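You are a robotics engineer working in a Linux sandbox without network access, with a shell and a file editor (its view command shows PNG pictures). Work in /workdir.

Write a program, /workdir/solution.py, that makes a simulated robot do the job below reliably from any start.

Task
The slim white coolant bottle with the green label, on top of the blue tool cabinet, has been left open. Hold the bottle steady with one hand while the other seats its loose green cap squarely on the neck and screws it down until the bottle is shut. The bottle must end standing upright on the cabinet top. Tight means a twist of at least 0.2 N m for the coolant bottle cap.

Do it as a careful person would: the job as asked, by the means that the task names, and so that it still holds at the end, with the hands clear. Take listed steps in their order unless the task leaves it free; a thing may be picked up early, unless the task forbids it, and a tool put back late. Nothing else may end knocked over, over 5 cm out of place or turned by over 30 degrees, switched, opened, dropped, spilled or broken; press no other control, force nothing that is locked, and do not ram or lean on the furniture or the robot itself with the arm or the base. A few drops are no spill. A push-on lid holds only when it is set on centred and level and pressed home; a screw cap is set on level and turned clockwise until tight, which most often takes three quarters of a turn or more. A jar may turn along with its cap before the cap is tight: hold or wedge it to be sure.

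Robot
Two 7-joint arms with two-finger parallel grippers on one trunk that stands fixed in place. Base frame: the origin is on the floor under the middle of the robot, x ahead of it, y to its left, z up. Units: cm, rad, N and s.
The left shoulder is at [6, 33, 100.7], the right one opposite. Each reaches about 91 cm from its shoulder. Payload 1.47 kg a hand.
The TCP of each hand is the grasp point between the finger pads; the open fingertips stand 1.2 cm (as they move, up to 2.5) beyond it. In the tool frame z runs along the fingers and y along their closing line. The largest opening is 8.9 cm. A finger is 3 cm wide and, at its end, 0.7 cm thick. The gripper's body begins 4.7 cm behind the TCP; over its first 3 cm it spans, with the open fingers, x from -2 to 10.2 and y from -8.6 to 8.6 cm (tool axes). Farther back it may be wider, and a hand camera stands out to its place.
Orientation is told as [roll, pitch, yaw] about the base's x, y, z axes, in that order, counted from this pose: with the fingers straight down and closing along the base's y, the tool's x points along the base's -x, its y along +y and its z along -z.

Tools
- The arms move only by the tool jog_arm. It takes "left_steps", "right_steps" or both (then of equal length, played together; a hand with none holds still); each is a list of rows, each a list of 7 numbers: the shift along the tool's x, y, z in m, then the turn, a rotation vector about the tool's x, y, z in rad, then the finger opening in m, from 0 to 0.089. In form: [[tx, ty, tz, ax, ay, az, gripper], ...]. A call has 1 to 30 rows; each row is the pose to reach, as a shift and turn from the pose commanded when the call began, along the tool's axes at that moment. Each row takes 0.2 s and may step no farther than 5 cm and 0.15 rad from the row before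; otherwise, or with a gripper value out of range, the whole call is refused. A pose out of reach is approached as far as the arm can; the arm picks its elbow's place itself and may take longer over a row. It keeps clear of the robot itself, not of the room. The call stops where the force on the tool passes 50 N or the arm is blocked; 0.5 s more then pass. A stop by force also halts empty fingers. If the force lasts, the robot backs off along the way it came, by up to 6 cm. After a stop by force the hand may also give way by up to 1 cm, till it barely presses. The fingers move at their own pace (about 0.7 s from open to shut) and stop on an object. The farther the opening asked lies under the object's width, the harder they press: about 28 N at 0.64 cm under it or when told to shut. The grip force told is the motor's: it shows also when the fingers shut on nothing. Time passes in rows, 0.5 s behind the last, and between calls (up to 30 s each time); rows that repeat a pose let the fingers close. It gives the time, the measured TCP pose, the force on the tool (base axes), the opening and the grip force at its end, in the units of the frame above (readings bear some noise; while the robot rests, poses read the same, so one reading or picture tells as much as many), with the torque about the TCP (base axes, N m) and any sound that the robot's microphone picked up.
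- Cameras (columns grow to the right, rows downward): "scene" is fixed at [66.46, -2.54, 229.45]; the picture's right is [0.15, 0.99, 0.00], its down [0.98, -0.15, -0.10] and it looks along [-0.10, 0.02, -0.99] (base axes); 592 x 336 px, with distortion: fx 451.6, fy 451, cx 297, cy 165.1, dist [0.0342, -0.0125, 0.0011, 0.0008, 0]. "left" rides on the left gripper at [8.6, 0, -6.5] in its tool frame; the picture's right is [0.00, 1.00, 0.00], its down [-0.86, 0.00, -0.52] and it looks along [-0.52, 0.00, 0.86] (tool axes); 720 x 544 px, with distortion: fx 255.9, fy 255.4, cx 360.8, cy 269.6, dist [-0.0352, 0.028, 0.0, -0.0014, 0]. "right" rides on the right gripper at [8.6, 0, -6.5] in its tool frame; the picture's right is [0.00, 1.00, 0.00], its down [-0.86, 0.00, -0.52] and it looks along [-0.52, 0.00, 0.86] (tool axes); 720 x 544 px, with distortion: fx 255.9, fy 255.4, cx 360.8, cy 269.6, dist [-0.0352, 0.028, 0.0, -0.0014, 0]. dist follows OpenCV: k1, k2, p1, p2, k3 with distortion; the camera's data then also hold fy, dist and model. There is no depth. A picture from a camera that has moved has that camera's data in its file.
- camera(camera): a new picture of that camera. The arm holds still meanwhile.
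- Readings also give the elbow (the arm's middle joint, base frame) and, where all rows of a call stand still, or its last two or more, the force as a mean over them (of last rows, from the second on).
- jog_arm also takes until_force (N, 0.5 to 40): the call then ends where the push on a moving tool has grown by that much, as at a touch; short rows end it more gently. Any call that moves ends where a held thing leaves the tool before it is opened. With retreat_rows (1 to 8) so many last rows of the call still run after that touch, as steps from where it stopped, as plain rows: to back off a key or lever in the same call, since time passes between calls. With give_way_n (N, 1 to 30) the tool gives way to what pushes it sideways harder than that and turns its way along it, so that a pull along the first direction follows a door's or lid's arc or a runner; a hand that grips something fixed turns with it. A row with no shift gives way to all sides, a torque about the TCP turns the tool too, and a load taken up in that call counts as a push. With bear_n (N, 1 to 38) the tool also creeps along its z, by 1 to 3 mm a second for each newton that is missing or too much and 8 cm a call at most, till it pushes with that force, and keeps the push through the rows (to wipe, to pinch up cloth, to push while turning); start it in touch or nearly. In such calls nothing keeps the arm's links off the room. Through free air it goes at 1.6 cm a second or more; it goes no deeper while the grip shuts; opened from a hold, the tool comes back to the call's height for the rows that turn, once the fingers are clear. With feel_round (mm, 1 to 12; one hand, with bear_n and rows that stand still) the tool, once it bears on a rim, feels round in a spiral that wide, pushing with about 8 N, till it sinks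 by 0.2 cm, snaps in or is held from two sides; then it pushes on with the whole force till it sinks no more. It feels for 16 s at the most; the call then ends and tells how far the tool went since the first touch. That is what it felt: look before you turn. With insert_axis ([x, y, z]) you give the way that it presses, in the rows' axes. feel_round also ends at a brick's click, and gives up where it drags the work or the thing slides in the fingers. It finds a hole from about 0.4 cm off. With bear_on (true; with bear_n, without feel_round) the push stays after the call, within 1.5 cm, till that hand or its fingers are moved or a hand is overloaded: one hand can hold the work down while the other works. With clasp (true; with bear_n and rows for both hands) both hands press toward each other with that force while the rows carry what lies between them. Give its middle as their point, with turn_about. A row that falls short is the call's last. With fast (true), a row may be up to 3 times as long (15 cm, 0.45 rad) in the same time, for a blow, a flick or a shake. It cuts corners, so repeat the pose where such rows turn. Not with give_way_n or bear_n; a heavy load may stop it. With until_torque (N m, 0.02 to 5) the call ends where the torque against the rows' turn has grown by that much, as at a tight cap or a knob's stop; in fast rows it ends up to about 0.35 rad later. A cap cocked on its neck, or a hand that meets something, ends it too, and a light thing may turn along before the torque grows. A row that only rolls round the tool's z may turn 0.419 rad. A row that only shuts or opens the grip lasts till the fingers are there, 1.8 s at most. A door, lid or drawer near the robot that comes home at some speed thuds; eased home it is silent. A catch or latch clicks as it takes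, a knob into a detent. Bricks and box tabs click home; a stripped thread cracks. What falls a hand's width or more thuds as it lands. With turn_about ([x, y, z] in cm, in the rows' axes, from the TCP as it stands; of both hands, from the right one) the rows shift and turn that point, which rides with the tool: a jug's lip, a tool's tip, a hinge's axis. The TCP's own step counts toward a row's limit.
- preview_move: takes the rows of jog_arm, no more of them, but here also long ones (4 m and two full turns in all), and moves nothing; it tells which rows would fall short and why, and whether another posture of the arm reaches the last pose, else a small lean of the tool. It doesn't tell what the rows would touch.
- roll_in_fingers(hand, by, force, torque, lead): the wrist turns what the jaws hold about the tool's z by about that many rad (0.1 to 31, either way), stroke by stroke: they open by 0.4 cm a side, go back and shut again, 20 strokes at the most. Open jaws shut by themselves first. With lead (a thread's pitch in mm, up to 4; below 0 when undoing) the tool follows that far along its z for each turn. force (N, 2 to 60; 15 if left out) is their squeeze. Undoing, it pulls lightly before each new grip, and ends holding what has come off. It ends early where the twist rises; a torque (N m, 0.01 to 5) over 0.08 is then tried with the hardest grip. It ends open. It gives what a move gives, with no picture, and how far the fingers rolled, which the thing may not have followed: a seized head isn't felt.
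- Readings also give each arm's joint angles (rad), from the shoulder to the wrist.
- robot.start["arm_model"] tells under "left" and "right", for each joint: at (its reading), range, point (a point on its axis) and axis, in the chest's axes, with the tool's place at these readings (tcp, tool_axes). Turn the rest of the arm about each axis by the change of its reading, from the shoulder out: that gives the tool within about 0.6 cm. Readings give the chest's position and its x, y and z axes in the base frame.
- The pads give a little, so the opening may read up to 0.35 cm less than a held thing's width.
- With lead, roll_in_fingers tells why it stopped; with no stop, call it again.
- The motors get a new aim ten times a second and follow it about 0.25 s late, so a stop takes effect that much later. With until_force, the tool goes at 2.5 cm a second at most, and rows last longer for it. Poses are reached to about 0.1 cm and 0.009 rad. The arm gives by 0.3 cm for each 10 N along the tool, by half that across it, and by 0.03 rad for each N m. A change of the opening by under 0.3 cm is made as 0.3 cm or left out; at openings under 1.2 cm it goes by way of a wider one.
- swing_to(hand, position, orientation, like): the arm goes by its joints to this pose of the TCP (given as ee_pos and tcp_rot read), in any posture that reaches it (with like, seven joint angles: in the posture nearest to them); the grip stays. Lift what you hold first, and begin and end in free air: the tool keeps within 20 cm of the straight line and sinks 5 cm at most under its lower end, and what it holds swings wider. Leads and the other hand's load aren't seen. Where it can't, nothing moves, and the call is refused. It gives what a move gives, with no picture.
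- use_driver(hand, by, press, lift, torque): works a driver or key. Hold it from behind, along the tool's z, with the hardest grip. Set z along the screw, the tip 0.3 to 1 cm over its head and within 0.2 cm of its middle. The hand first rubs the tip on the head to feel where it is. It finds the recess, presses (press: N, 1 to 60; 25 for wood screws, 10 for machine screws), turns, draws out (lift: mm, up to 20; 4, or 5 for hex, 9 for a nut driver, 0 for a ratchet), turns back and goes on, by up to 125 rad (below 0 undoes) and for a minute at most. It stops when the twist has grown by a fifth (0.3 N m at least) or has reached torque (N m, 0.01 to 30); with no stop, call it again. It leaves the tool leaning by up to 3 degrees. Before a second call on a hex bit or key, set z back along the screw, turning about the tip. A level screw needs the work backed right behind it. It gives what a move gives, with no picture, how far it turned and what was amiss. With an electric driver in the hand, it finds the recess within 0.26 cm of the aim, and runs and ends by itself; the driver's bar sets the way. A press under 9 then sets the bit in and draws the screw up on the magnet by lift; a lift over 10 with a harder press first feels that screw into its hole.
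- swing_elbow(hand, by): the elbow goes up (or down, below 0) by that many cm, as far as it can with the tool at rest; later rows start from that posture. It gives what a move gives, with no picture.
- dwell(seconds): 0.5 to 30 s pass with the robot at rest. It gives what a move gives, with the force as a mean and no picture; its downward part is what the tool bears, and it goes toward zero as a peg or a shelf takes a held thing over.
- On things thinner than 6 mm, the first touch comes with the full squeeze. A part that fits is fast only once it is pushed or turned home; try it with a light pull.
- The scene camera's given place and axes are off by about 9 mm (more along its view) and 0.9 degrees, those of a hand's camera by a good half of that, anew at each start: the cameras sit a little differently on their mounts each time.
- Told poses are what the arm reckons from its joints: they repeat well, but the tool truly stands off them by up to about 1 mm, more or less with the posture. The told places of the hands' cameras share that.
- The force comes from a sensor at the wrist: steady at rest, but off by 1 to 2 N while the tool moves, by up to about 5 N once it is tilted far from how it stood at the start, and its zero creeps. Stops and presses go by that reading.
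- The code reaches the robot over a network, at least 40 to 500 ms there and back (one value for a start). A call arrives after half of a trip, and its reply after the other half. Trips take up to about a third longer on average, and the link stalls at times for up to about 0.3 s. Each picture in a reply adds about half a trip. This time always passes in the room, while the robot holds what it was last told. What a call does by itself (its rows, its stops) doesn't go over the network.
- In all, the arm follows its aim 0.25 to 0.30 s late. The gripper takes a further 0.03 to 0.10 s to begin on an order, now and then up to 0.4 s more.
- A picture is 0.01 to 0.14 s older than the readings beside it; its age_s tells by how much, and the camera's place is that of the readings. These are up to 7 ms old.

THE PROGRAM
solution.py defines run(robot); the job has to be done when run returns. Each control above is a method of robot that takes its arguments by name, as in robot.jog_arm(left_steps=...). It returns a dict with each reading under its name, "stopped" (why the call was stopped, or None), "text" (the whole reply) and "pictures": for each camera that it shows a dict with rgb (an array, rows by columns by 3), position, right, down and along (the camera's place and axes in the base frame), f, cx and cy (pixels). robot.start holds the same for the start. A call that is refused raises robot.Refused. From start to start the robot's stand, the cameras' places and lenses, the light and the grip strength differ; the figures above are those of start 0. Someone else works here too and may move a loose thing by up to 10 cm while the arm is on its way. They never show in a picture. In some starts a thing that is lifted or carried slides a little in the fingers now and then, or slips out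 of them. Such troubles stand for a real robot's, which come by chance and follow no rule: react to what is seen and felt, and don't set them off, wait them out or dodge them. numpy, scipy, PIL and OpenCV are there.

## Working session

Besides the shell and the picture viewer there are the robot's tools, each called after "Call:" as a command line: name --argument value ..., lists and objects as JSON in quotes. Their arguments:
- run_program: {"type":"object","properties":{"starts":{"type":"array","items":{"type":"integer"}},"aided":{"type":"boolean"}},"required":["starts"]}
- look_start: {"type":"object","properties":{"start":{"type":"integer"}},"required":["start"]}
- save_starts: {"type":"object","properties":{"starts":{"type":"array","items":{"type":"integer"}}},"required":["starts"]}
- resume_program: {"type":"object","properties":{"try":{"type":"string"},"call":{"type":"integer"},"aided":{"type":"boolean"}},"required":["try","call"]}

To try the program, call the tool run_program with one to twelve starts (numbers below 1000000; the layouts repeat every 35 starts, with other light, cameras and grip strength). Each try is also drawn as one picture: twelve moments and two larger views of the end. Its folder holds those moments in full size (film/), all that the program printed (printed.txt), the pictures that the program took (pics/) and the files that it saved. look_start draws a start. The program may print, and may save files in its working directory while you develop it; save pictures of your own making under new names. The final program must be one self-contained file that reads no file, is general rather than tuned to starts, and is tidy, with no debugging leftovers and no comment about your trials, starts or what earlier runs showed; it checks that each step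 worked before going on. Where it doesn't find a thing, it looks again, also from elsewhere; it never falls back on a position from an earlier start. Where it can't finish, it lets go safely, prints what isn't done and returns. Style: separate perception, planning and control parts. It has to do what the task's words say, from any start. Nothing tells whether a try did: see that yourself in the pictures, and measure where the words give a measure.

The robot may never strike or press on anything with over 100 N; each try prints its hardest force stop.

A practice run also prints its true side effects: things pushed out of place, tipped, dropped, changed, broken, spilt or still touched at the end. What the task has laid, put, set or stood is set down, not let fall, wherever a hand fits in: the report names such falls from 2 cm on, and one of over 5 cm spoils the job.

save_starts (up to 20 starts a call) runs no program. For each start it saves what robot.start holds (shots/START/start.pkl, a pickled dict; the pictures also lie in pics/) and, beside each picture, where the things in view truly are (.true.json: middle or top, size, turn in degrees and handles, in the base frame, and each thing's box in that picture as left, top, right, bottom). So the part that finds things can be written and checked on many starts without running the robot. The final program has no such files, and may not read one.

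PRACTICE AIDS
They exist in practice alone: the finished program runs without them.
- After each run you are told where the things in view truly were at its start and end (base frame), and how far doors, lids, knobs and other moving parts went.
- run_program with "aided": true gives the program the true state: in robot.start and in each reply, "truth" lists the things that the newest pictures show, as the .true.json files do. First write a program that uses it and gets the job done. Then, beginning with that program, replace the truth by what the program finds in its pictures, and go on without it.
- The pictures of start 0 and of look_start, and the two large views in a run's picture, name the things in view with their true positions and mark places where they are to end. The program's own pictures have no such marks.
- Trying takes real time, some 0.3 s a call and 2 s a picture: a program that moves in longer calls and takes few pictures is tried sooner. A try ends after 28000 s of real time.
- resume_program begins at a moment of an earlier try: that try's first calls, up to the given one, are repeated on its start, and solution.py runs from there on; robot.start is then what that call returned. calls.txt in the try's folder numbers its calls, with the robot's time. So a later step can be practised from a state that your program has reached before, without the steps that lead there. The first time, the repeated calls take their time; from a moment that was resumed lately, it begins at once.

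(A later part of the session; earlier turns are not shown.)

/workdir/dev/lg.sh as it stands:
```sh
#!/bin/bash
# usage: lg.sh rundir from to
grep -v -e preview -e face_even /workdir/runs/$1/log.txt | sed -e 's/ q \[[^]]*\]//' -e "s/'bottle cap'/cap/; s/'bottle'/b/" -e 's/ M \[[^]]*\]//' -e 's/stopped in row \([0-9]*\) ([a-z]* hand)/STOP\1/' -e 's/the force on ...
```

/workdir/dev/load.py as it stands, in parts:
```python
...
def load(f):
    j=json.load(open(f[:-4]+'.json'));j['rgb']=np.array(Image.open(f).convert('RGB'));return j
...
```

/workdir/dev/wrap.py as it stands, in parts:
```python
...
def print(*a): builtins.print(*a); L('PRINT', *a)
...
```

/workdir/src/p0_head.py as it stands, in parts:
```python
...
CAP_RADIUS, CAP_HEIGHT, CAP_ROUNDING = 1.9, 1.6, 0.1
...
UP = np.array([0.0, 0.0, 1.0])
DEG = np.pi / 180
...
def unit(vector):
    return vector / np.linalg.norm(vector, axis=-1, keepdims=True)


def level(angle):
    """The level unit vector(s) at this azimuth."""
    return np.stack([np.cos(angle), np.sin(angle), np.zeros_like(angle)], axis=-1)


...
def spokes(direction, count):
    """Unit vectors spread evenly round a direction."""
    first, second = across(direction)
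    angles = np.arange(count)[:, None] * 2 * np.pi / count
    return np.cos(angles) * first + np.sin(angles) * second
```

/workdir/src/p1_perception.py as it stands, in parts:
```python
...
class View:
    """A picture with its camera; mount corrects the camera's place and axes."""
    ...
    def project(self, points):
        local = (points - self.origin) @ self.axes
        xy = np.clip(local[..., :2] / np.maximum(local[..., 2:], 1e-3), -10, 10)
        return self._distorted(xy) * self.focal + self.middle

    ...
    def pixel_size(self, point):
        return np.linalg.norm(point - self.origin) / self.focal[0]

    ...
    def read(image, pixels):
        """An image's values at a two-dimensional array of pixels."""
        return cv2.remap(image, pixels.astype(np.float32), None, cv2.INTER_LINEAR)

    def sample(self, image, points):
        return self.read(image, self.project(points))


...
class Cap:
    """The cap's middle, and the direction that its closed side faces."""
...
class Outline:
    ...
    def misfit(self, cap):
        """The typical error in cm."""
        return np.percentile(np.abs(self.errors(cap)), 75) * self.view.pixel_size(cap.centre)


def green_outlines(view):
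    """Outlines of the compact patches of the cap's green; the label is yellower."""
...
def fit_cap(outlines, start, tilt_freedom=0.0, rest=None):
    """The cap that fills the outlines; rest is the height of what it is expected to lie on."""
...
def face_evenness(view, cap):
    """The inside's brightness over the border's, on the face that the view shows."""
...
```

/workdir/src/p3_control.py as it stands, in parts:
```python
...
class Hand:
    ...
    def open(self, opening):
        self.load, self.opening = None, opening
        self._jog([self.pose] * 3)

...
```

```bash
cd /workdir && dev/lg.sh 020_start19 178 400 | grep -v -e ' l n=' -e 'find_neck' -e open_spot -e '= survey' -e '^>first' -e '>cap_depth' | cut -c1-150 | head -130
```

```text
 #96 [157] r n=22 {'until_force': 4} [71.7, 4.2, 98.44] F [0.0, 0.4, 1.1] gap 5.2 STOP14: force
 #97 [158] r n=1 [71.66, 4.2, 98.73] F [0.0, 0.0, 0.2] gap 5.2 
 #98 [159] r n=3 [71.71, 4.15, 98.76] F [0.0, -0.2, 0.1] gap 3.72 
 #99 [161] r n=4 [71.74, 4.25, 104.76] F [0.1, 0.0, 0.0] gap 3.72 
>put_cap_down P([65.32 -1.8 97.31] h28 l60 r0)
 #100 [162] r n=5 [65.37, -1.87, 103.37] F [0.2, -0.1, 0.2] gap 3.72 
 #101 [164] r n=3 [65.36, -1.86, 98.71] F [0.0, 0.2, 2.8] gap 3.72 
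 #102 [165] r n=18 {'until_force': 3} [65.36, -1.84, 98.71] F [-0.2, 0.0, 1.1] gap 3.72 STOP4: force
 #103 [166] r n=3 [65.37, -1.84, 98.73] F [0.0, 0.1, 0.4] gap 5.76 
 #104 [168] r n=5 [65.41, -1.79, 104.78] F [-0.1, 0.0, 0.1] gap 5.76 
>survey 
 #105 [170] r n=7 [56.57, -6.31, 122.66] F [0.2, 0.0, -0.2] gap 8.84 
 #106 pic right (b, [76.6, 11.4, 105.9], 139.0, 0) (cap, [66.2, -1.5, 96.8], -30.0, 0)
 = find_lying_cap C([66.21 -1.47 96.25] [0. 0. 1.])
 = plan_work_place [ 75.83 11.42 114.34]
>hold_bottle 
 #107 [172] r n=6 [67.51, 6.26, 120.47] F [-0.1, 0.4, 0.4] gap 8.84 
 #108 pic right (b, [76.6, 11.4, 105.9], 139.0, 0) (cap, [66.2, -1.5, 96.8], -30.0, 0)
 #110 pic right (b, [76.6, 11.4, 105.9], 139.0, 0) (cap, [66.2, -1.5, 96.8], -30.0, 0)
 #112 pic right (b, [76.6, 11.4, 105.9], 139.0, 0) (cap, [66.2, -1.5, 96.8], -30.0, 0)
 #114 pic right (b, [76.6, 11.4, 105.9], 139.0, 0) (cap, [66.2, -1.5, 96.8], -30.0, 0)
 #116 pic right (b, [76.6, 11.4, 105.9], 139.0, 0) (cap, [66.2, -1.5, 96.8], -30.0, 0)
 #118 pic right (b, [77.3, 11.9, 105.9], 144.0, 0) (cap, [66.2, -1.5, 96.8], -30.0, 0)
>move_bottle [ 76.16 11.34 114.34]
 #125 [191] r n=1 [66.26, 5.06, 120.41] F [0.1, 0.2, 0.1] gap 8.84 
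 #126 pic right (b, [75.6, 10.8, 105.9], 144.0, 0) (cap, [66.2, -1.5, 96.8], -30.0, 0)
 = first_in_reach (P([65.72 -2.15 98.22] h54 l60 r0) P([ 65.72 -2.15 117.91] h54 l60 r0) P([ 72.47 6.18 117.91] h54 l60 r0) P([ 75.68 10.64 117.91] h5
>take_cap C([66.21 -1.47 96.25] [0. 0. 1.]) P([65.72 -2.15 98.22] h54 l60 r0)
 #128 [194] r n=6 [65.74, -2.06, 104.23] F [0.4, -0.1, 0.1] gap 5.16 
 #129 pic right (b, [75.6, 10.8, 105.9], 144.0, 0) (cap, [66.2, -1.5, 96.8], -30.0, 0)
 = find_cap_near C([66.09 -1.54 96.59] [0. 0. 1.])
 #130 [196] r n=2 [65.56, -2.24, 100.01] F [0.3, 0.1, 0.4] gap 5.16 
 #131 [199] r n=22 {'until_force': 4} [65.55, -2.24, 98.45] F [0.4, 0.0, 1.1] gap 5.16 STOP14: force
 #132 [200] r n=1 [65.58, -2.26, 98.73] F [0.5, 0.1, 0.2] gap 5.16 
 #133 [202] r n=3 [65.59, -2.26, 98.74] F [0.3, 0.0, 0.0] gap 3.72 
>bring_cap_over_neck 
 #134 [205] r n=13 [72.52, 6.15, 117.96] F [0.1, -0.1, 0.5] gap 3.72 
 #135 pic right (b, [75.6, 10.8, 105.9], 144.0, 0) (cap, [73.2, 7.0, 116.0], -29.0, 0)
 = find_cap_near C([ 73.08 7.02 115.4 ] [-0. -0. 1.])
 #136 [207] r n=4 [75.15, 10.23, 118.09] F [-5.9, -8.7, 2.7] gap 3.72 
 #137 [208] r n=1 [75.22, 10.53, 118.03] F [-5.9, -9.9, 4.6] gap 3.72 
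>seat_cap 
 #138 [211] r n=28 {'until_force': 4} [75.28, 10.41, 117.48] F [-0.8, -1.4, 1.0] gap 3.72 STOP13: force
 = cap_depth -0.41
 #139 [216] r n=3 {'feel_round': 5} [74.89, 9.85, 116.28] F [-0.6, -1.3, 1.2] gap 3.72 STOP3: it sank and bears again, or is held from two sides; the 
 = cap_depth 0.81
>screw_down 
 #140 [219] r n=7 {'until_torque': 0.2} [74.44, 10.49, 116.29] F [-2.2, -1.6, 1.0] gap 3.72 
 #141 [220] r n=3 [74.53, 10.5, 116.19] F [-0.7, -1.4, 0.0] gap 5.16 thud 
 #142 [223] r n=7 [74.86, 9.98, 116.21] F [0.5, -0.1, 0.4] gap 5.16 
 #143 [225] r n=3 [74.86, 9.75, 116.55] F [-1.8, -2.9, 3.8] gap 0.0 
PRINT Setback: the right hand shut to 0.0 cm instead of 3.8 cm.
 #144 [227] r n=3 [74.87, 9.65, 116.5] F [0.1, 0.0, 0.3] gap 5.76 
 #145 [229] r n=3 [73.7, 8.27, 119.15] F [0.5, -0.2, 0.1] gap 5.76 
>survey 
 #146 [232] r n=8 [57.46, -6.09, 122.42] F [0.4, -0.1, 0.0] gap 8.88 
 #147 [235] r n=0 [57.34, -6.15, 122.53] F [0.2, -0.1, 0.1] gap 8.88 
 #148 pic right (b, [76.2, 12.3, 106.0], 144.0, 3) (cap, [60.7, -1.5, 96.8], -1.0, 180)
 = find_lying_cap C([60.43 -1.61 98.06] [-0. -0. -1.])
>make_ready C([60.43 -1.61 98.06] [-0. -0. -1.])
 = first_in_reach (P([ 60.27 -1.9 100.34] h60 l30 r180) P([ 60.27 -1.9 106.34] h60 l30 r180) P([ 64.77 -1.89 102.96] h-18 l60 r0) P([64.77 -1.89 96.96
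>take_cap C([60.43 -1.61 98.06] [-0. -0. -1.]) P([ 60.27 -1.9 100.34] h60 l30 r180)
 #150 [241] r n=22 [59.28, -3.17, 111.44] F [0.3, -0.1, 0.6] gap 5.16 
 #151 [244] r n=10 [60.21, -1.8, 106.34] F [0.2, -0.1, 0.1] gap 5.16 
 #152 pic right (b, [76.2, 12.3, 106.0], 144.0, 3) (cap, [60.7, -1.5, 96.8], -1.0, 180)
 = find_cap_near C([60.74 -1.13 96.86] [ 0. 0. -1.])
 #153 [245] r n=2 [60.51, -1.36, 100.57] F [0.4, 0.0, 0.3] gap 5.16 
 #154 [249] r n=22 {'until_force': 4} [60.53, -1.34, 98.71] F [0.0, -0.2, 0.8] gap 5.16 STOP16: force
 #155 [250] r n=1 [60.51, -1.34, 99.04] F [0.3, -0.2, 0.0] gap 5.16 
 #156 [251] r n=3 [60.52, -1.29, 99.02] F [0.2, 0.0, 0.2] gap 3.76 
 #157 [253] r n=4 [60.45, -1.35, 105.05] F [0.2, 0.0, -0.2] gap 3.68 
>put_cap_down P([64.77 -1.89 96.96] h-18 l60 r0)
 #158 [260] r n=30 [63.91, -1.74, 103.32] F [0.1, 0.0, 0.2] gap 3.68 
 #159 [262] r n=8 [64.75, -1.88, 102.87] F [0.1, 0.0, 0.0] gap 3.68 
 #160 [264] r n=3 [64.77, -1.87, 98.54] F [-2.1, -0.4, 6.6] gap 3.68 
 #161 [265] r n=18 {'until_force': 3} [64.76, -1.86, 98.54] F [-0.4, -0.1, 0.9] gap 3.68 STOP3: force
 #162 [266] r n=3 [64.77, -1.86, 98.55] F [0.2, 0.0, 0.0] gap 5.8 
 #163 [268] r n=5 [64.71, -1.91, 104.55] F [0.2, -0.1, 0.0] gap 5.8 
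>survey 
 #164 [271] r n=7 [56.19, -6.62, 122.68] F [0.2, 0.1, 0.1] gap 8.88 
 #165 pic right (b, [76.2, 12.3, 106.0], 144.0, 3) (cap, [66.5, -2.7, 97.9], 71.0, 90)
 = find_lying_cap C([66.42 -2.57 97.26] [-0.95 0.32 0. ])
>inspect C([66.42 -2.57 97.26] [-0.95 0.32 0. ])
 #166 [273] r n=8 [54.09, 1.49, 101.67] F [0.1, -0.2, 0.0] gap 8.88 
 #167 pic right (b, [76.2, 12.3, 106.0], 144.0, 3) (cap, [66.5, -2.7, 97.9], 71.0, 90)
 = find_lying_cap C([66.24 -2.54 97.63] [ 0.94 -0.33 0. ])
 = inspect C([66.24 -2.54 97.63] [ 0.94 -0.33 0. ])
>make_ready C([66.24 -2.54 97.63] [ 0.94 -0.33 0. ])
 = first_in_reach (P([66.03 -2.47 98.64] h-19 l12 r0) P([ 66.03 -2.47 104.64] h-19 l12 r0) P([ 66.07 -2.28 102.96] h-18 l60 r0) P([66.07 -2.28 96.96] 
>take_cap C([66.24 -2.54 97.63] [ 0.94 -0.33 0. ]) P([66.03 -2.47 98.64] h-19 l12 r0)
 #169 [276] r n=7 [66.1, -2.43, 104.71] F [0.5, 0.0, 0.2] gap 5.2 
 #170 pic right (b, [76.2, 12.3, 106.0], 144.0, 3) (cap, [66.5, -2.7, 97.9], 71.0, 90)
 = find_cap_near C([66.09 -2.54 97.67] [ 0.94 -0.33 0. ])
 #171 [278] r n=2 [65.86, -2.48, 100.17] F [0.2, -0.3, 0.1] gap 5.2 
 #172 [281] r n=22 {'until_force': 4} [65.92, -2.45, 98.52] F [0.2, -0.3, 0.8] gap 5.2 STOP14: force
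 #173 [282] r n=1 [65.87, -2.38, 98.83] F [0.3, -0.2, 0.1] gap 5.2 
 #174 [283] r n=3 [65.89, -2.44, 98.85] F [0.4, -0.3, 0.2] gap 3.68 
 #175 [285] r n=4 [65.87, -2.46, 104.86] F [0.1, -0.1, 0.2] gap 3.68 
>put_cap_down P([66.07 -2.28 96.96] h-18 l60 r0)
 #176 [288] r n=8 [66.01, -2.2, 102.98] F [0.1, 0.1, 0.0] gap 0.0 STOP8: the held thing left the tool
PRINT Setback: what the right hand held slipped out.
>survey 
 #177 [290] r n=8 [57.48, -7.11, 122.42] F [0.2, -0.1, 0.1] gap 8.88 thud 
 #178 pic right (b, [76.2, 12.3, 106.0], 144.0, 3)
 = find_lying_cap None
 #179 pic scene (b, [76.2, 12.3, 106.0], 144.0, 3)
 = find_lying_cap None
 #180 pic left (b, [76.2, 12.3, 106.0], 144.0, 3)
 = find_lying_cap None
 #181 [294] r n=9 [65.63, -6.24, 122.58] F [0.4, 0.2, 0.1] gap 8.88 
 #182 [298] r n=0 [65.74, -6.19, 122.45] F [0.3, 0.0, 0.3] gap 8.88 
 #183 pic right (b, [76.2, 12.3, 106.0], 144.0, 3)
 = find_lying_cap None
 #184 [301] r n=14 [57.54, 10.47, 122.8] F [0.4, -0.6, 0.3] gap 8.88 
 #185 pic right (b, [76.2, 12.3, 106.0], 144.0, 3)
 = find_lying_cap None
 #186 [303] r n=7 [52.03, -3.65, 122.56] F [0.3, 0.1, 0.0] gap 8.88 
 #187 pic right (b, [76.2, 12.3, 106.0], 144.0, 3)
 = find_lying_cap None
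 #188 [306] r n=8 [70.66, 8.06, 122.73] F [0.2, 0.2, 0.1] gap 8.88 
 #189 pic right (b, [76.2, 12.3, 106.0], 144.0, 3)
 = find_lying_cap None
PRINT Setback: the cap is not to be seen.
>survey 
 #192 [314] r n=7 [57.4, -7.03, 122.7] F [0.0, 0.0, 0.3] gap 8.88 
 #193 pic right (b, [76.2, 11.9, 105.9], 141.0, 0)
 = find_lying_cap None
 #194 pic scene (b, [76.2, 11.9, 105.9], 141.0, 0)
 = find_lying_cap None
 #195 pic left (b, [76.2, 11.9, 105.9], 141.0, 0)
```

```bash
cd /workdir && dev/lg.sh 020_start18 1 600 | grep -v -e ' l n=' -e 'find_neck' -e open_spot -e '= survey' -e '^>first' -e '>cap_depth' -e '^>survey' -e '= inspect' -e '^>inspect' | sed -e 's/(b, [^)]*) //' | awk '/>make_ready/{f=1} f' | cut -c1-170 | sed -n '18,95p'; grep -n face_even runs/020_start18/log.txt | cut -c1-30 | head -30 | tr '\n' ' '
```

```text
 #49 [78] r n=3 [57.69, -7.98, 98.99] F [-0.4, -0.6, -0.3] gap 5.79 
 #50 [80] r n=5 [57.68, -7.95, 105.03] F [-0.2, -0.7, -0.8] gap 5.79 
 #51 [82] r n=8 [48.58, -12.33, 123.7] F [-0.9, -0.9, -0.6] gap 8.88 
 #52 pic right (cap, [59.5, -6.8, 97.9], -65.0, 90)
 = find_lying_cap C([59.47 -6.83 98.37] [-0.9 -0.43 -0. ])
 #53 [85] r n=8 [47.75, -12.51, 102.67] F [-0.7, 0.5, -1.1] gap 8.88 
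 #54 pic right (cap, [59.5, -6.8, 97.9], -65.0, 90)
 = find_lying_cap C([59.21 -6.78 98.62] [-0.9 -0.44 -0. ])
>make_ready C([59.21 -6.78 98.62] [-0.9 -0.44 -0. ])
 = first_in_reach (P([58.5 -7.13 99.49] h26 l60 r-0) P([ 58.5 -7.13 105.49] h26 l60 r-0) P([ 59.57 -7.28 104.66] h26 l12 r0) P([59.57 -7.28 98.66] h26 l12 r0))
>take_cap C([59.21 -6.78 98.62] [-0.9 -0.44 -0. ]) P([58.5 -7.13 99.49] h26 l60 r-0)
 #56 [88] r n=7 [58.41, -7.05, 105.46] F [-0.5, -0.6, -0.9] gap 5.19 
 #57 pic right (cap, [59.5, -6.8, 97.9], -65.0, 90)
 = find_cap_near C([59.42 -6.94 98.42] [-0.9 -0.44 0. ])
 #58 [89] r n=2 [58.61, -7.13, 100.63] F [-0.4, -0.7, -0.4] gap 5.19 
 #59 [94] r n=22 {'until_force': 4} [58.66, -7.24, 98.43] F [-0.2, -0.4, 0.3] gap 5.19 STOP19: force
 #60 [94] r n=1 [58.66, -7.22, 98.71] F [-0.2, -0.7, -0.6] gap 5.19 
 #61 [96] r n=3 [58.67, -7.22, 98.71] F [-0.1, -0.6, -0.6] gap 3.75 
 #62 [97] r n=5 [58.71, -7.2, 104.75] F [-0.2, -0.6, -0.7] gap 3.75 
>put_cap_down P([59.57 -7.28 98.66] h26 l12 r0)
 #63 [100] r n=8 [59.59, -7.22, 104.69] F [0.0, -0.3, -0.4] gap 3.75 
 #64 [101] r n=3 [59.58, -7.25, 100.0] F [-0.3, -0.8, 3.5] gap 3.12 
 #65 [102] r n=18 {'until_force': 3} [59.56, -7.24, 99.98] F [-0.3, -0.4, 0.8] gap 3.09 STOP3: force
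 #66 [104] r n=3 [59.56, -7.24, 99.98] F [-0.1, -0.3, 0.0] gap 5.85 
 #67 [105] r n=5 [59.53, -7.17, 106.01] F [-0.2, -0.3, -0.2] gap 5.85 
 #68 [107] r n=7 [50.56, -11.53, 123.72] F [-0.2, -0.5, -0.3] gap 8.88 
 #69 pic right (cap, [57.6, -8.1, 96.8], -127.0, 180)
 = find_lying_cap C([57.42 -8.27 98.26] [-0.68 -0.07 0.73])
>make_ready C([57.42 -8.27 98.26] [-0.68 -0.07 0.73])
 = first_in_reach (P([56.85 -8.33 99.43] h6 l45 r0) P([ 56.85 -8.33 105.43] h6 l45 r0) P([ 59.07 -8.2 104.22] h25 l12 r0) P([59.07 -8.2 98.22] h25 l12 r0))
>take_cap C([57.42 -8.27 98.26] [-0.68 -0.07 0.73]) P([56.85 -8.33 99.43] h6 l45 r0)
 #71 [110] r n=7 [56.83, -8.29, 105.43] F [-0.5, 0.1, -0.6] gap 5.19 
 #72 pic right (cap, [57.6, -8.1, 96.8], -127.0, 180)
 = find_cap_near C([57.57 -8.2 97.77] [-0.68 -0.07 0.73])
 #73 [111] r n=2 [57.06, -8.3, 100.34] F [-0.4, -0.5, -0.8] gap 5.19 
 #74 [115] r n=22 {'until_force': 4} [57.04, -8.27, 98.66] F [-0.6, -0.3, 0.3] gap 5.19 STOP15: force
 #75 [116] r n=1 [57.03, -8.27, 98.94] F [-0.5, -0.1, -0.7] gap 5.19 
 #76 [117] r n=3 [57.03, -8.26, 98.93] F [-0.5, -0.1, -0.8] gap 3.72 
 #77 [119] r n=5 [56.98, -8.27, 105.04] F [-0.8, 0.0, -0.9] gap 3.72 
>put_cap_down P([59.07 -8.2 98.22] h25 l12 r0)
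 #78 [121] r n=6 [59.05, -8.2, 104.18] F [-0.5, -0.2, -0.3] gap 3.72 
 #79 [122] r n=3 [59.07, -8.22, 99.77] F [-1.6, -1.6, 5.9] gap 3.72 
 #80 [123] r n=18 {'until_force': 3} [59.08, -8.2, 99.78] F [-0.1, -0.2, 1.1] gap 3.72 STOP3: force
 #81 [124] r n=3 [59.08, -8.21, 99.79] F [-0.4, -0.1, -0.2] gap 5.79 
 #82 [126] r n=4 [59.03, -8.08, 105.77] F [0.0, -0.2, -0.4] gap 5.85 
 #83 [128] r n=7 [50.05, -12.43, 123.67] F [-0.6, -0.7, -0.5] gap 8.88 
 #84 pic right (cap, [57.7, -9.0, 96.8], -106.0, 180)
 = find_lying_cap C([57.52 -9.18 98.31] [ 0.69 0.02 -0.73])
>make_ready C([57.52 -9.18 98.31] [ 0.69 0.02 -0.73])
 = first_in_reach (P([57.31 -9.19 99.37] h2 l12 r-0) P([ 57.31 -9.19 105.37] h2 l12 r-0) P([ 58.18 -8.58 104.13] h25 l60 r0) P([58.18 -8.58 98.13] h25 l60 r0))
>take_cap C([57.52 -9.18 98.31] [ 0.69 0.02 -0.73]) P([57.31 -9.19 99.37] h2 l12 r-0)
 #86 [130] r n=7 [57.39, -9.18, 105.42] F [-0.2, -0.2, -0.3] gap 5.19 
 #87 pic right (cap, [57.7, -9.0, 96.8], -106.0, 180)
PRINT Setback: the cap is not where it was.
 #88 [133] r n=7 [48.48, -13.34, 123.73] F [-0.3, 0.1, -0.4] gap 8.88 
 #89 pic right (cap, [57.7, -9.0, 96.8], -106.0, 180)
 = find_lying_cap C([57.46 -9.21 98.57] [-0. -0. -1.])
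>make_ready C([57.46 -9.21 98.57] [-0. -0. -1.])
 = first_in_reach (P([ 57.27 -9.48 100.85] h55 l30 r180) P([ 57.27 -9.48 106.85] h55 l30 r180) P([ 56.89 -9.17 104.08] h25 l60 r0) P([56.89 -9.17 98.08] h25 l60 r0))
>take_cap C([57.46 -9.21 98.57] [-0. -0. -1.]) P([ 57.27 -9.48 100.85] h55 l30 r180)
 #91 [139] r n=21 [54.41, -10.71, 112.33] F [-0.4, -0.9, 0.0] gap 5.19 
 #92 [142] r n=10 [57.28, -9.48, 106.88] F [-0.1, -1.1, -0.2] gap 5.19 
 #93 pic right (cap, [57.7, -9.0, 96.8], -106.0, 180)
PRINT Setback: the cap is not where it was.
 #94 [146] r n=21 [51.3, -12.16, 118.25] F [-0.1, -0.9, -0.4] gap 8.88 
 #95 [149] r n=10 [48.47, -13.34, 123.72] F [-0.6, -0.8, -0.6] gap 8.88 
 #96 pic right (cap, [57.7, -9.0, 96.8], -106.0, 180)
 = find_lying_cap C([57.46 -9.2 98.33] [-0.66 -0.37 0.65])
 #97 [151] r n=8 [45.68, -14.74, 102.72] F [-0.1, 1.0, -1.4] gap 8.88 
 #98 pic right (cap, [57.7, -9.0, 96.8], -106.0, 180)
 = find_lying_cap C([57.51 -8.97 97.58] [-0. -0. -1.])
>make_ready C([57.51 -8.97 97.58] [-0. -0. -1.])
 = first_in_reach (P([57.18 -8.94 99.85] h-5 l30 r-180) P([ 57.18 -8.94 105.85] h-5 l30 r-180) P([ 56.89 -9.17 104.08] h25 l60 r0) P([56.89 -9.17 98.08] h25 l60 r0))
>take_cap C([57.51 -8.97 97.58] [-0. -0. -1.]) P([57.18 -8.94 99.85] h-5 l30 r-180)
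 #100 [157] r n=16 [52.03, -11.5, 104.41] F [-0.5, 0.6, -0.9] gap 5.19 
 #101 [160] r n=13 [57.22, -8.95, 105.81] F [-0.5, 0.0, -0.6] gap 5.19 
 #102 pic right (cap, [57.7, -9.0, 96.8], -106.0, 180)
 = find_cap_near C([56.87 -9.08 96.94] [ 0. 0. -1.])
5:  = face_evenness 1.15 0.0s 21:  = face_evenness 1.06 0.0s 53:  = face_evenness 1.00 0.0s 64:  = face_evenness 0.92 0.0s 69:  = face_evenness 0.43 0.0s 98:  = face_evenness 0.98 0.0s 103:  = face_evenness 0.81 0.0 130:  = face_evenness 0.92 0.0 156:  = face_evenness 0.78 0.0 171:  = face_evenness 0.71 0.0 188:  = face_evenness 0.92 0.0 193:  = face_evenness 0.39 0.0 222:  = face_evenness 0.99 0.0 227:  = face_evenness 0.86 0.0 254:  = face_evenness 0.92 0.0 259:  = face_evenness 0.40 0.0 288:  = face_evenness 0.98 0.0 293:  = face_evenness 0.85 0.0 320:  = face_evenness 0.96 0.0 325:  = face_evenness 0.40 0.0 356:  = face_evenness 1.00 0.0 361:  = face_evenness 0.86 0.0 389:  = face_evenness 0.64 0.0 406:  = face_evenness 0.93 0.0 411:  = face_evenness 0.41 0.0 448:  = face_evenness 0.95 0.0 453:  = face_evenness 0.83 0.0 480:  = face_evenness 0.96 0.0 485:  = face_evenness 0.38 0.0 509:  = face_evenness 0.89 0.0 
```

View /workdir/runs/020_start18/film.png

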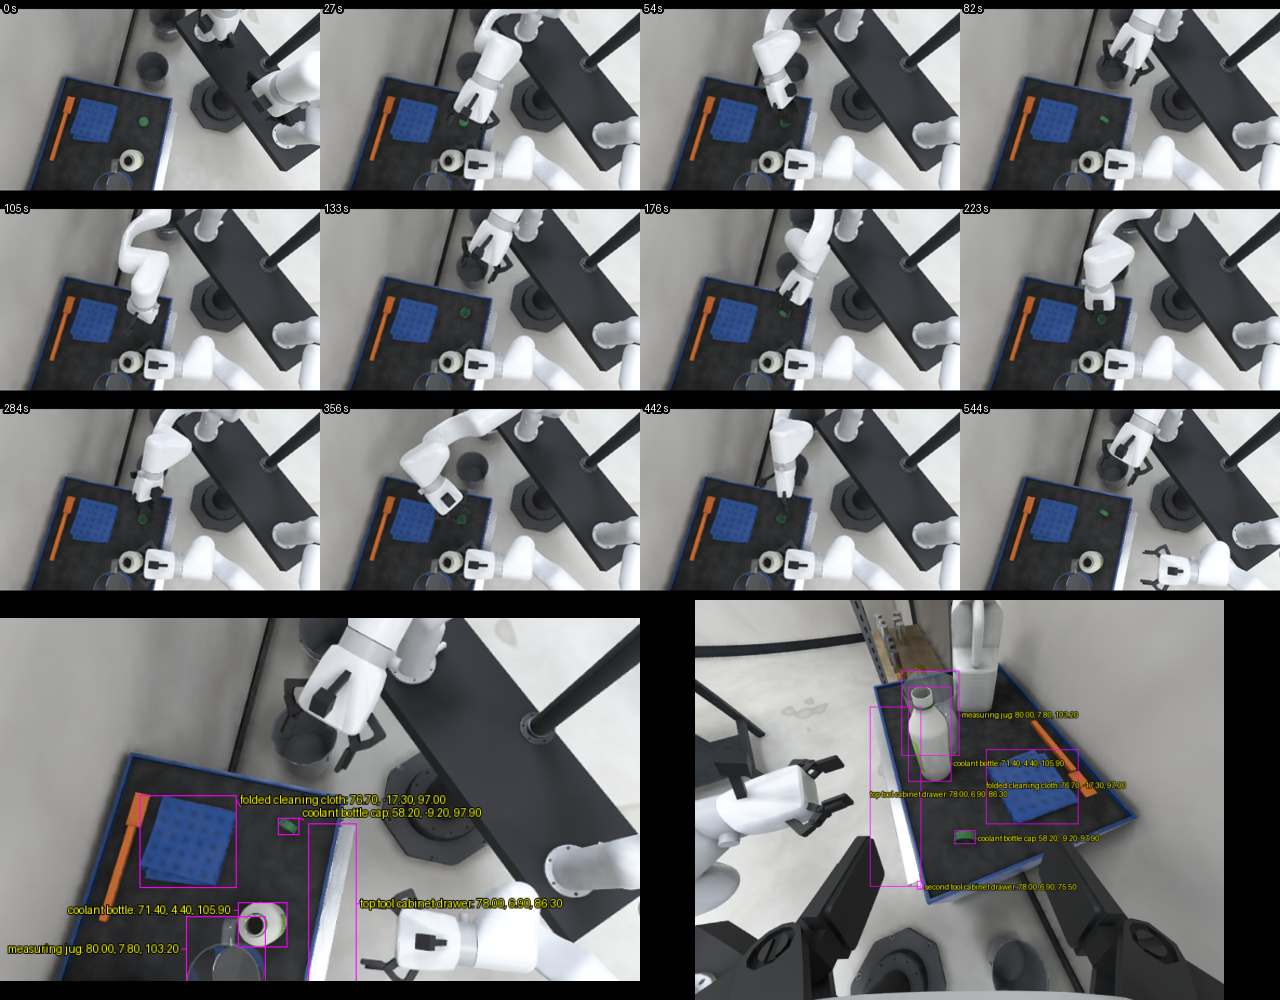

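```bash
cd /workdir && cat dev/load.py dev/crops.py dev/mont.py; ls runs/020_start18/pics | head -12; ls runs/020_start18/pics | wc -l; ls runs/020_start18; cat runs/020_start18/pics/$(ls runs/020_start18/pics | grep json | sed -n 6p) | head -c 900
```

```text
import json,numpy as np,sys
from PIL import Image
exec(''.join(open(f'/workdir/src/{n}.py').read() for n in ['p0_head','p1_perception','p2_planning']))
B={0:(70.9,4.1),2:(74.4,7.6),1:(78.0,11.2)}
def load(f):
    j=json.load(open(f[:-4]+'.json'));j['rgb']=np.array(Image.open(f).convert('RGB'));return j
def startno(f):
    d=f.split('/')[1];return int(d.split('start')[-1])
def tb(f): return np.r_[B[startno(f)%35%3],115.8]
def tc(f): return tb(f)+[-10.8,-10.5,-19.0]
def toolpose(v):
    R=v.axes@CAMERA_AXES.T;R=Rotation.from_matrix(R).as_matrix();return Pose(0,0,0).nearest(v.origin-R@[8.6,0,-6.5],R)
def F(x):
    if isinstance(x, Pose): return f"P({x.point} h{x.heading/DEG:.0f} l{x.lean/DEG:.0f} r{x.roll/DEG:.0f})"
    if isinstance(x, Cap): return f"C({x.centre} {x.axis})"
    if isinstance(x, (tuple, list)): return '(' + ' '.join(map(F, x)) + ')'
    return str(x)
np.set_printoptions(precision=2,suppress=True,linewidth=200)
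import sys,glob,json,cv2,numpy as np
from PIL import Image
out=[]
for f in sys.argv[1:]:
    im=np.array(Image.open(f).convert('RGB')).astype(np.float32)
    b=cv2.GaussianBlur(im,(0,0),1.2)
    R,G,B=b[...,0],b[...,1],b[...,2]
    g=G-np.maximum(R,B)
    m=((g>10)&(g>0.18*G)&(R-B<0.45*(G-B))).astype(np.uint8)
    n,l,st,c=cv2.connectedComponentsWithStats(m)
    if n<2: continue
    k=1+np.argmax(st[1:,4]);x,y=c[k]
    s=max(st[k,2],st[k,3])*0.8+6
    M=np.array([[s/80,0,x-s],[0,s/80,y-s]])
    t=cv2.warpAffine(im,M,(160,160),flags=cv2.INTER_CUBIC|cv2.WARP_INVERSE_MAP)
    t=np.clip(t*1.6,0,255).astype(np.uint8)
    cv2.putText(t,f.split('/')[1][:3]+f.split('/')[1][9:]+'/'+f.split('/')[-1][:3],(2,10),0,.35,(255,255,0))
    out.append(t)
C=10
while len(out)%C: out.append(out[0]*0)
Image.fromarray(np.vstack([np.hstack(out[i:i+C]) for i in range(0,len(out),C)])).save('dev/m.png')
import sys,glob
from PIL import Image,ImageDraw
def mont(files,out,cols=3,scale=1.0,crop=None):
    ims=[Image.open(f).convert('RGB') for f in files]
    if crop: ims=[i.crop(crop) for i in ims]
    w=int(max(i.width for i in ims)*scale);h=int(max(i.height for i in ims)*scale)
    W=Image.new('RGB',(w*cols,h*((len(ims)+cols-1)//cols)))
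    for k,(i,f) in enumerate(zip(ims,files)):
        i=i.resize((int(i.width*scale),int(i.height*scale)),Image.BICUBIC);ImageDraw.Draw(i).text((4,4),'/'.join(f.replace('/pics','').split('/')[-2:]),fill=(255,0,0))
        W.paste(i,((k%cols)*w,(k//cols)*h))
    W.save(out)
if __name__=='__main__':
    mont(sys.argv[3:],'dev/m.png',int(sys.argv[1]),float(sys.argv[2]))
000_left.json
000_left.png
000_right.json
000_right.png
000_scene.json
000_scene.png
002_right.json
002_right.png
005_right.json
005_right.png
008_right.json
008_right.png
122
calls.txt
film
film.png
log.txt
pics
printed.txt
solution.py
{"position": [59.04, -8.23, 115.04], "right": [0.8487, -0.5288, 0.0006], "down": [-0.4619, -0.7421, -0.4858], "along": [0.2573, 0.412, -0.8741], "f": 255.9, "cx": 360.8, "cy": 269.6, "fy": 255.4, "dist": [-0.0352, 0.028, 0.0, -0.0014, 0], "model": "radial", "age_s": 0.04}
```

```bash
cd /workdir && cat >> dev/load.py <<'EOF'
import glob,re,ast
def pairs(pattern):
    """(file, cap truth (centre,yaw,tilt) or None, bottle truth) of logged runs"""
    for d in sorted(glob.glob('runs/'+pattern)):
        try: lines=[l for l in open(d+'/log.txt') if ' pic ' in l and l.startswith('   #')]
        except FileNotFoundError: continue
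        fs=sorted(f for f in glob.glob(d+'/pics/*.png') if not f.split('/')[-1].startswith('000'))
        if len(fs)!=len(lines): continue
        for f,l in zip(fs,lines):
            T={m[0]:(np.array(ast.literal_eval(m[1])),float(m[2]),float(m[3])) for m in re.findall(r"\('([a-z ]+)', (\[[^]]*\]), ([-\d.]+), ([-\d.]+)\)",l)}
            yield f,T.get('bottle cap'),T.get('bottle')
def crop(v,p,half=2.8,n=128,gain=1.6):
    x,y=v.project(p);s=half/v.pixel_size(p)
    M=np.array([[2*s/n,0,x-s],[0,2*s/n,y-s]])
    return np.clip(cv2.warpAffine(v.rgb,M,(n,n),flags=cv2.INTER_CUBIC|cv2.WARP_INVERSE_MAP)*gain,0,255).astype(np.uint8)
def sheet(out,C=10):
    out=list(out)
    while len(out)%C: out.append(out[0]*0)
    Image.fromarray(np.vstack([np.hstack(out[i:i+C]) for i in range(0,len(out),C)])).save('dev/m.png')
EOF
cat > dev/t6.py <<'EOF'
exec(open('dev/load.py').read())
out=[]
for f,c,b in pairs('020_start1[89]'):
    if c and c[2]>20 and 'right' in f:
        v=View(load(f));t=crop(v,c[0],gain=2.0).copy()
        cv2.putText(t,f.split('/')[1][9:]+'/'+f.split('/')[-1][:3]+' %d %d'%(c[1],c[2]),(2,10),0,.35,(255,255,0));out.append(t)
sheet(out[:60])
EOF
python3 dev/t6.py
```

```text
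(no output)
```

View /workdir/dev/m.png

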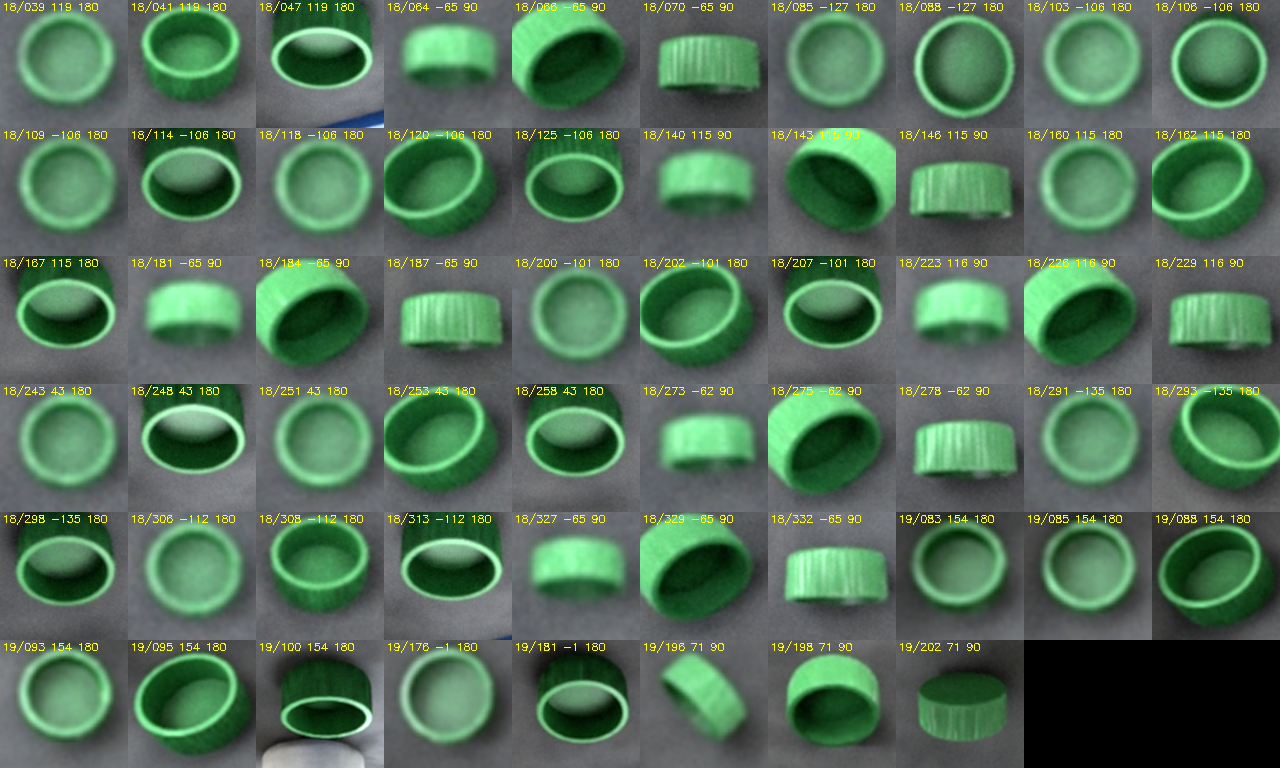

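```bash
cd /workdir && sed -n 4,6p runs/020_start18/log.txt | cut -c1-120; grep -B5 'fell short' runs/020_start18/log.txt | grep -v -e pic -e '^>' | sed -e 's/ F \[[^]]*\] M \[[^]]*\]//' -e 's/  */ /g' | cut -c1-210 | head -24; cat dev/t4.py dev/t5.py; head -c 1200 shots/0/pics/000_scene.true.json 2>/dev/null || ls shots/0 shots/0/pics
```

```text
   #2 pic right ('bottle', [70.9, 4.1, 105.9], 135.0, 0) ('bottle cap', [60.1, -6.4, 96.8], 135.0, 0)
  = face_evenness 1.15 0.0s
  = find_lying_cap C([60.23 -6.41 97.46] [-0.63 -0.39  0.68]) 0.1s
 #226 [393] r n=21 [58.54, -8.56, 104.34] gap 3.72 q [0.4, -0.1, 0.1, 2.3, 0.9, 0.1, 0.1] 
 #227 [396] r n=10 [58.28, -8.96, 104.18] gap 3.72 q [0.6, 0.0, -0.1, 2.0, 3.0, -0.1, -2.9] 
 #228 [397] r n=3 [57.68, -8.08, 99.26] gap 3.72 q [0.6, 0.1, -0.1, 2.1, 3.0, 0.0, -3.0] 
 #229 [398] r n=1 [58.42, -9.47, 99.32] gap 3.69 q [0.6, 0.0, -0.1, 2.1, 3.1, 0.0, -3.1] 
PRINT Setback: the right hand fell short.
 = open_spot [60.04 -7.7 95.66] 0.0s
 #230 [399] r n=3 [58.36, -9.32, 100.07] gap 3.69 q [0.6, 0.0, -0.1, 2.1, 3.0, 0.0, -3.0] 
PRINT Setback: the right hand fell short.
--
 #294 [515] r n=5 [59.04, -8.18, 104.77] gap 3.72 q [1.9, -0.2, -1.6, 2.1, -2.1, -0.0, 1.9] 
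 #295 [518] r n=7 [59.52, -7.52, 104.63] gap 3.72 q [2.6, -0.7, -1.7, 1.5, -0.7, 1.3, 0.4] 
 #296 [519] r n=3 [59.55, -7.5, 100.4] gap 3.72 q [2.5, -0.7, -1.7, 1.6, -0.8, 1.2, 0.5] 
 #297 [520] r n=1 [59.53, -7.5, 100.4] gap 3.72 q [2.5, -0.7, -1.7, 1.7, -0.8, 1.2, 0.5] 
PRINT Setback: the right hand fell short.
--
 #298 [521] r n=3 [59.68, -7.76, 103.54] gap 3.72 q [2.6, -0.7, -1.7, 1.6, -0.8, 1.3, 0.4] 
 #299 [522] r n=1 [59.96, -7.59, 104.66] gap 3.72 q [2.6, -0.7, -1.7, 1.5, -0.7, 1.3, 0.4] 
 #300 [523] r n=3 [60.04, -7.57, 100.39] gap 3.72 q [2.5, -0.7, -1.7, 1.6, -0.8, 1.2, 0.5] 
 #301 [524] r n=1 [60.01, -7.54, 100.39] gap 3.72 q [2.5, -0.7, -1.7, 1.7, -0.8, 1.2, 0.5] 
PRINT Setback: the right hand fell short.
--
 #302 [525] r n=3 [59.71, -7.6, 103.54] gap 3.72 q [2.5, -0.7, -1.7, 1.6, -0.8, 1.3, 0.4] 
 #303 [526] r n=1 [59.9, -7.63, 104.61] gap 3.72 q [2.5, -0.7, -1.7, 1.6, -0.7, 1.3, 0.4] 
 #304 [527] r n=3 [59.92, -7.62, 100.39] gap 3.72 q [2.5, -0.7, -1.7, 1.7, -0.8, 1.2, 0.5] 
exec(open('dev/load.py').read())
import time
out=[]
for f in sys.argv[1:]:
    v=View(load(f));cap=find_lying_cap(v,96.);p=toolpose(v);ch=Chart(v,cap,cap.bottom,hand_balls(p,8.9))
    neck=find_neck(v,flat(cap.centre)+UP*(cap.bottom+19.8),32)
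    room=Room(cap.bottom,ch,neck);t=time.time()
    place=plan_work_place(room,cap,0);g=plan_carry(replace(room,neck=place,left_hand=hand_balls(holding_pose(place),7)),cap)
    print(f,F(cap),neck,place,F(g),open_spot(room,cap.centre),f'{time.time()-t:.1f}')
    rgb=v.sample(v.rgb,ch.points);m=np.dstack([ch.to_tall==0,ch.to_anything>0,ch.to_anything*0])*200
    out.append(np.vstack([rgb,m]))
    if f==sys.argv[-1]:
        for ax in [-UP]+list(level(np.arange(0,360,30)*DEG)):
            c=Cap(cap.centre+UP*(0 if ax[2] else 1.1),ax);t=time.time()
            r=replace(room,neck=place,left_hand=hand_balls(holding_pose(place),7))
            pl=plan_regrip(r,c)
            print(ax,F(pl),None if pl is None else F(pl[1].carrying(pl[0].holding(c))),f'{time.time()-t:.1f}s')
Image.fromarray(np.clip(np.hstack(out),0,255).astype(np.uint8)).resize((len(out)*322,644),0).save('dev/m.png')
exec(open('dev/load.py').read())
out=[]
for f in sys.argv[1:]:
    v=View(load(f))
    for o in green_outlines(v):
        c=fit_cap([o],Cap(o.guess,UP));c2=fit_cap([o],c,0.3)
        print(f,F(c),round(o.misfit(c),2),F(c2),round(o.misfit(c2),2))
        x,y=v.project(c.centre);M=np.array([[.25,0,x-50],[0,.25,y-40]])
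        out.append(np.clip(cv2.warpAffine(v.rgb,M,(400,400),flags=cv2.INTER_CUBIC|cv2.WARP_INVERSE_MAP),0,255).astype(np.uint8))
Image.fromarray(np.hstack(out)).save('dev/m.png')
{"time_s": 0.0, "things": [{"name": "coolant bottle", "centre": [70.9, 4.1, 105.9], "size": [7.2, 7.2, 19.8], "yaw": 135.0, "tilt": 0, "foot_top_z": [96.0, 115.8], "box": [305, 212, 333, 239]}, {"name": "coolant bottle cap", "centre": [60.1, -6.4, 96.8], "size": [3.8, 3.8, 1.6], "yaw": 135.0, "tilt": 0, "foot_top_z": [96.0, 97.6], "box": [269, 186, 282, 200]}]}
```

```bash
cd /workdir && cat > dev/t7.py <<'EOF'
exec(open('dev/load.py').read())
def even2(view, cap):
    normal = cap.axis * np.sign(cap.axis @ (view.origin - cap.centre))
    ways = spokes(normal, 36)
    face = cap.centre + normal * CAP_HEIGHT / 2
    shade = cv2.GaussianBlur(view.rgb[..., 1], (0, 0), 0.7)
    def band(fr): return view.sample(shade, face + ways[:, None] * CAP_RADIUS * fr[:, None])
    inside = band(np.linspace(0.1, 0.72, 10)); border = band(np.linspace(0.82, 0.94, 4)).max(axis=1)
    return np.percentile(inside,10)/np.median(border), np.percentile(inside,10)/np.percentile(border,25),np.percentile(inside,10)/np.percentile(inside,90)
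R={}
for f,c,b in pairs('02[0-9]_start*'):
    if not c or 'right' not in f or c[0][2]>99: continue
    v=View(load(f))
    os_=[o for o in green_outlines(v) if np.linalg.norm(np.cross(o.sight,c[0]-v.origin))<2]
    if not os_: R.setdefault('miss',[]).append(f);continue
    o=os_[0]
    if c[2]<5 or c[2]>175: cap=fit_cap([o],Cap(o.guess,UP))
    else: cap=min((fit_cap([o],Cap(o.guess,level(a*DEG))) for a in (c[1],c[1]+90)),key=o.misfit)
    d=np.linalg.norm(cap.centre-v.origin);cos=abs(unit(cap.centre-v.origin)@cap.axis)
    key=('up' if c[2]<5 else 'down' if c[2]>175 else 'edge','near' if d<24 else 'far')
    R.setdefault(key,[]).append((face_evenness(v,cap),*even2(v,cap),o.misfit(cap),cap.centre[2]-c[0][2]))
    if key[0]=='edge' and cos>0.35: print(f,round(d),round(cos,2),np.array(R[key][-1]))
for k,x in R.items():
    if k=='miss': print(k,len(x),x[:12]);continue
    x=np.array(x);print(k,len(x),'\n',np.percentile(x,[0,5,50,95,100],axis=0).T)
EOF
python3 dev/t7.py
```

```text
runs/020_start18/pics/066_right.png 20 0.69 [0.79 0.4  0.47 0.52 0.02 0.94]
runs/020_start18/pics/143_right.png 20 0.69 [0.86 0.41 0.5  0.53 0.02 0.99]
runs/020_start18/pics/184_right.png 20 0.69 [0.85 0.38 0.45 0.48 0.02 0.91]
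runs/020_start18/pics/226_right.png 20 0.68 [0.86 0.39 0.47 0.5  0.01 0.93]
runs/020_start18/pics/275_right.png 20 0.68 [0.83 0.37 0.45 0.5  0.02 0.95]
runs/020_start18/pics/329_right.png 20 0.69 [0.84 0.37 0.45 0.49 0.02 0.93]
runs/020_start19/pics/198_right.png 20 0.71 [0.72 0.38 0.4  0.47 0.02 0.12]
runs/020_start19/pics/202_right.png 16 0.41 [ 1.01  0.86  1.03  0.84  0.03 -0.13]
('up', 'far') 114 
 [[ 0.98  0.99  1.    1.06  1.08]
 [ 0.94  0.98  0.99  1.02  1.02]
 [ 0.99  1.    1.01  1.06  1.11]
 [ 0.88  0.95  0.97  0.98  0.98]
 [ 0.01  0.01  0.02  0.04  0.05]
 [-1.58 -0.99  0.18  1.19  1.5 ]]
('up', 'near') 41 
 [[ 0.9   0.9   1.    1.02  1.02]
 [ 0.76  0.82  0.95  0.98  0.99]
 [ 0.81  0.84  1.01  1.04  1.04]
 [ 0.78  0.81  0.88  0.93  0.95]
 [ 0.01  0.01  0.01  0.02  0.02]
 [-0.81 -0.72  0.02  1.01  1.11]]
('down', 'far') 15 
 [[0.54 0.54 0.69 0.75 0.75]
 [0.45 0.49 0.66 0.69 0.69]
 [0.54 0.56 0.7  0.73 0.74]
 [0.47 0.5  0.69 0.7  0.71]
 [0.03 0.04 0.05 0.06 0.06]
 [0.88 1.12 1.96 2.3  2.3 ]]
('down', 'near') 22 
 [[ 0.18  0.24  0.33  0.46  0.48]
 [ 0.11  0.15  0.26  0.39  0.43]
 [ 0.12  0.16  0.3   0.43  0.46]
 [ 0.15  0.2   0.45  0.52  0.56]
 [ 0.01  0.01  0.01  0.02  0.02]
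 [-0.2  -0.18  0.17  1.12  1.23]]
('edge', 'far') 7 
 [[ 0.95  0.96  0.98  1.    1.01]
 [ 0.66  0.68  0.77  0.79  0.79]
 [ 0.78  0.82  0.94  0.96  0.96]
 [ 0.6   0.6   0.71  0.73  0.73]
 [ 0.03  0.04  0.04  0.05  0.06]
 [-0.17  0.03  0.7   0.78  0.8 ]]
('edge', 'near') 14 
 [[ 0.72  0.77  0.86  0.99  1.01]
 [ 0.37  0.37  0.44  0.69  0.86]
 [ 0.4   0.43  0.61  0.9   1.03]
 [ 0.47  0.48  0.51  0.67  0.84]
 [ 0.01  0.02  0.02  0.03  0.03]
 [-0.13  0.03  0.77  0.96  0.99]]
```

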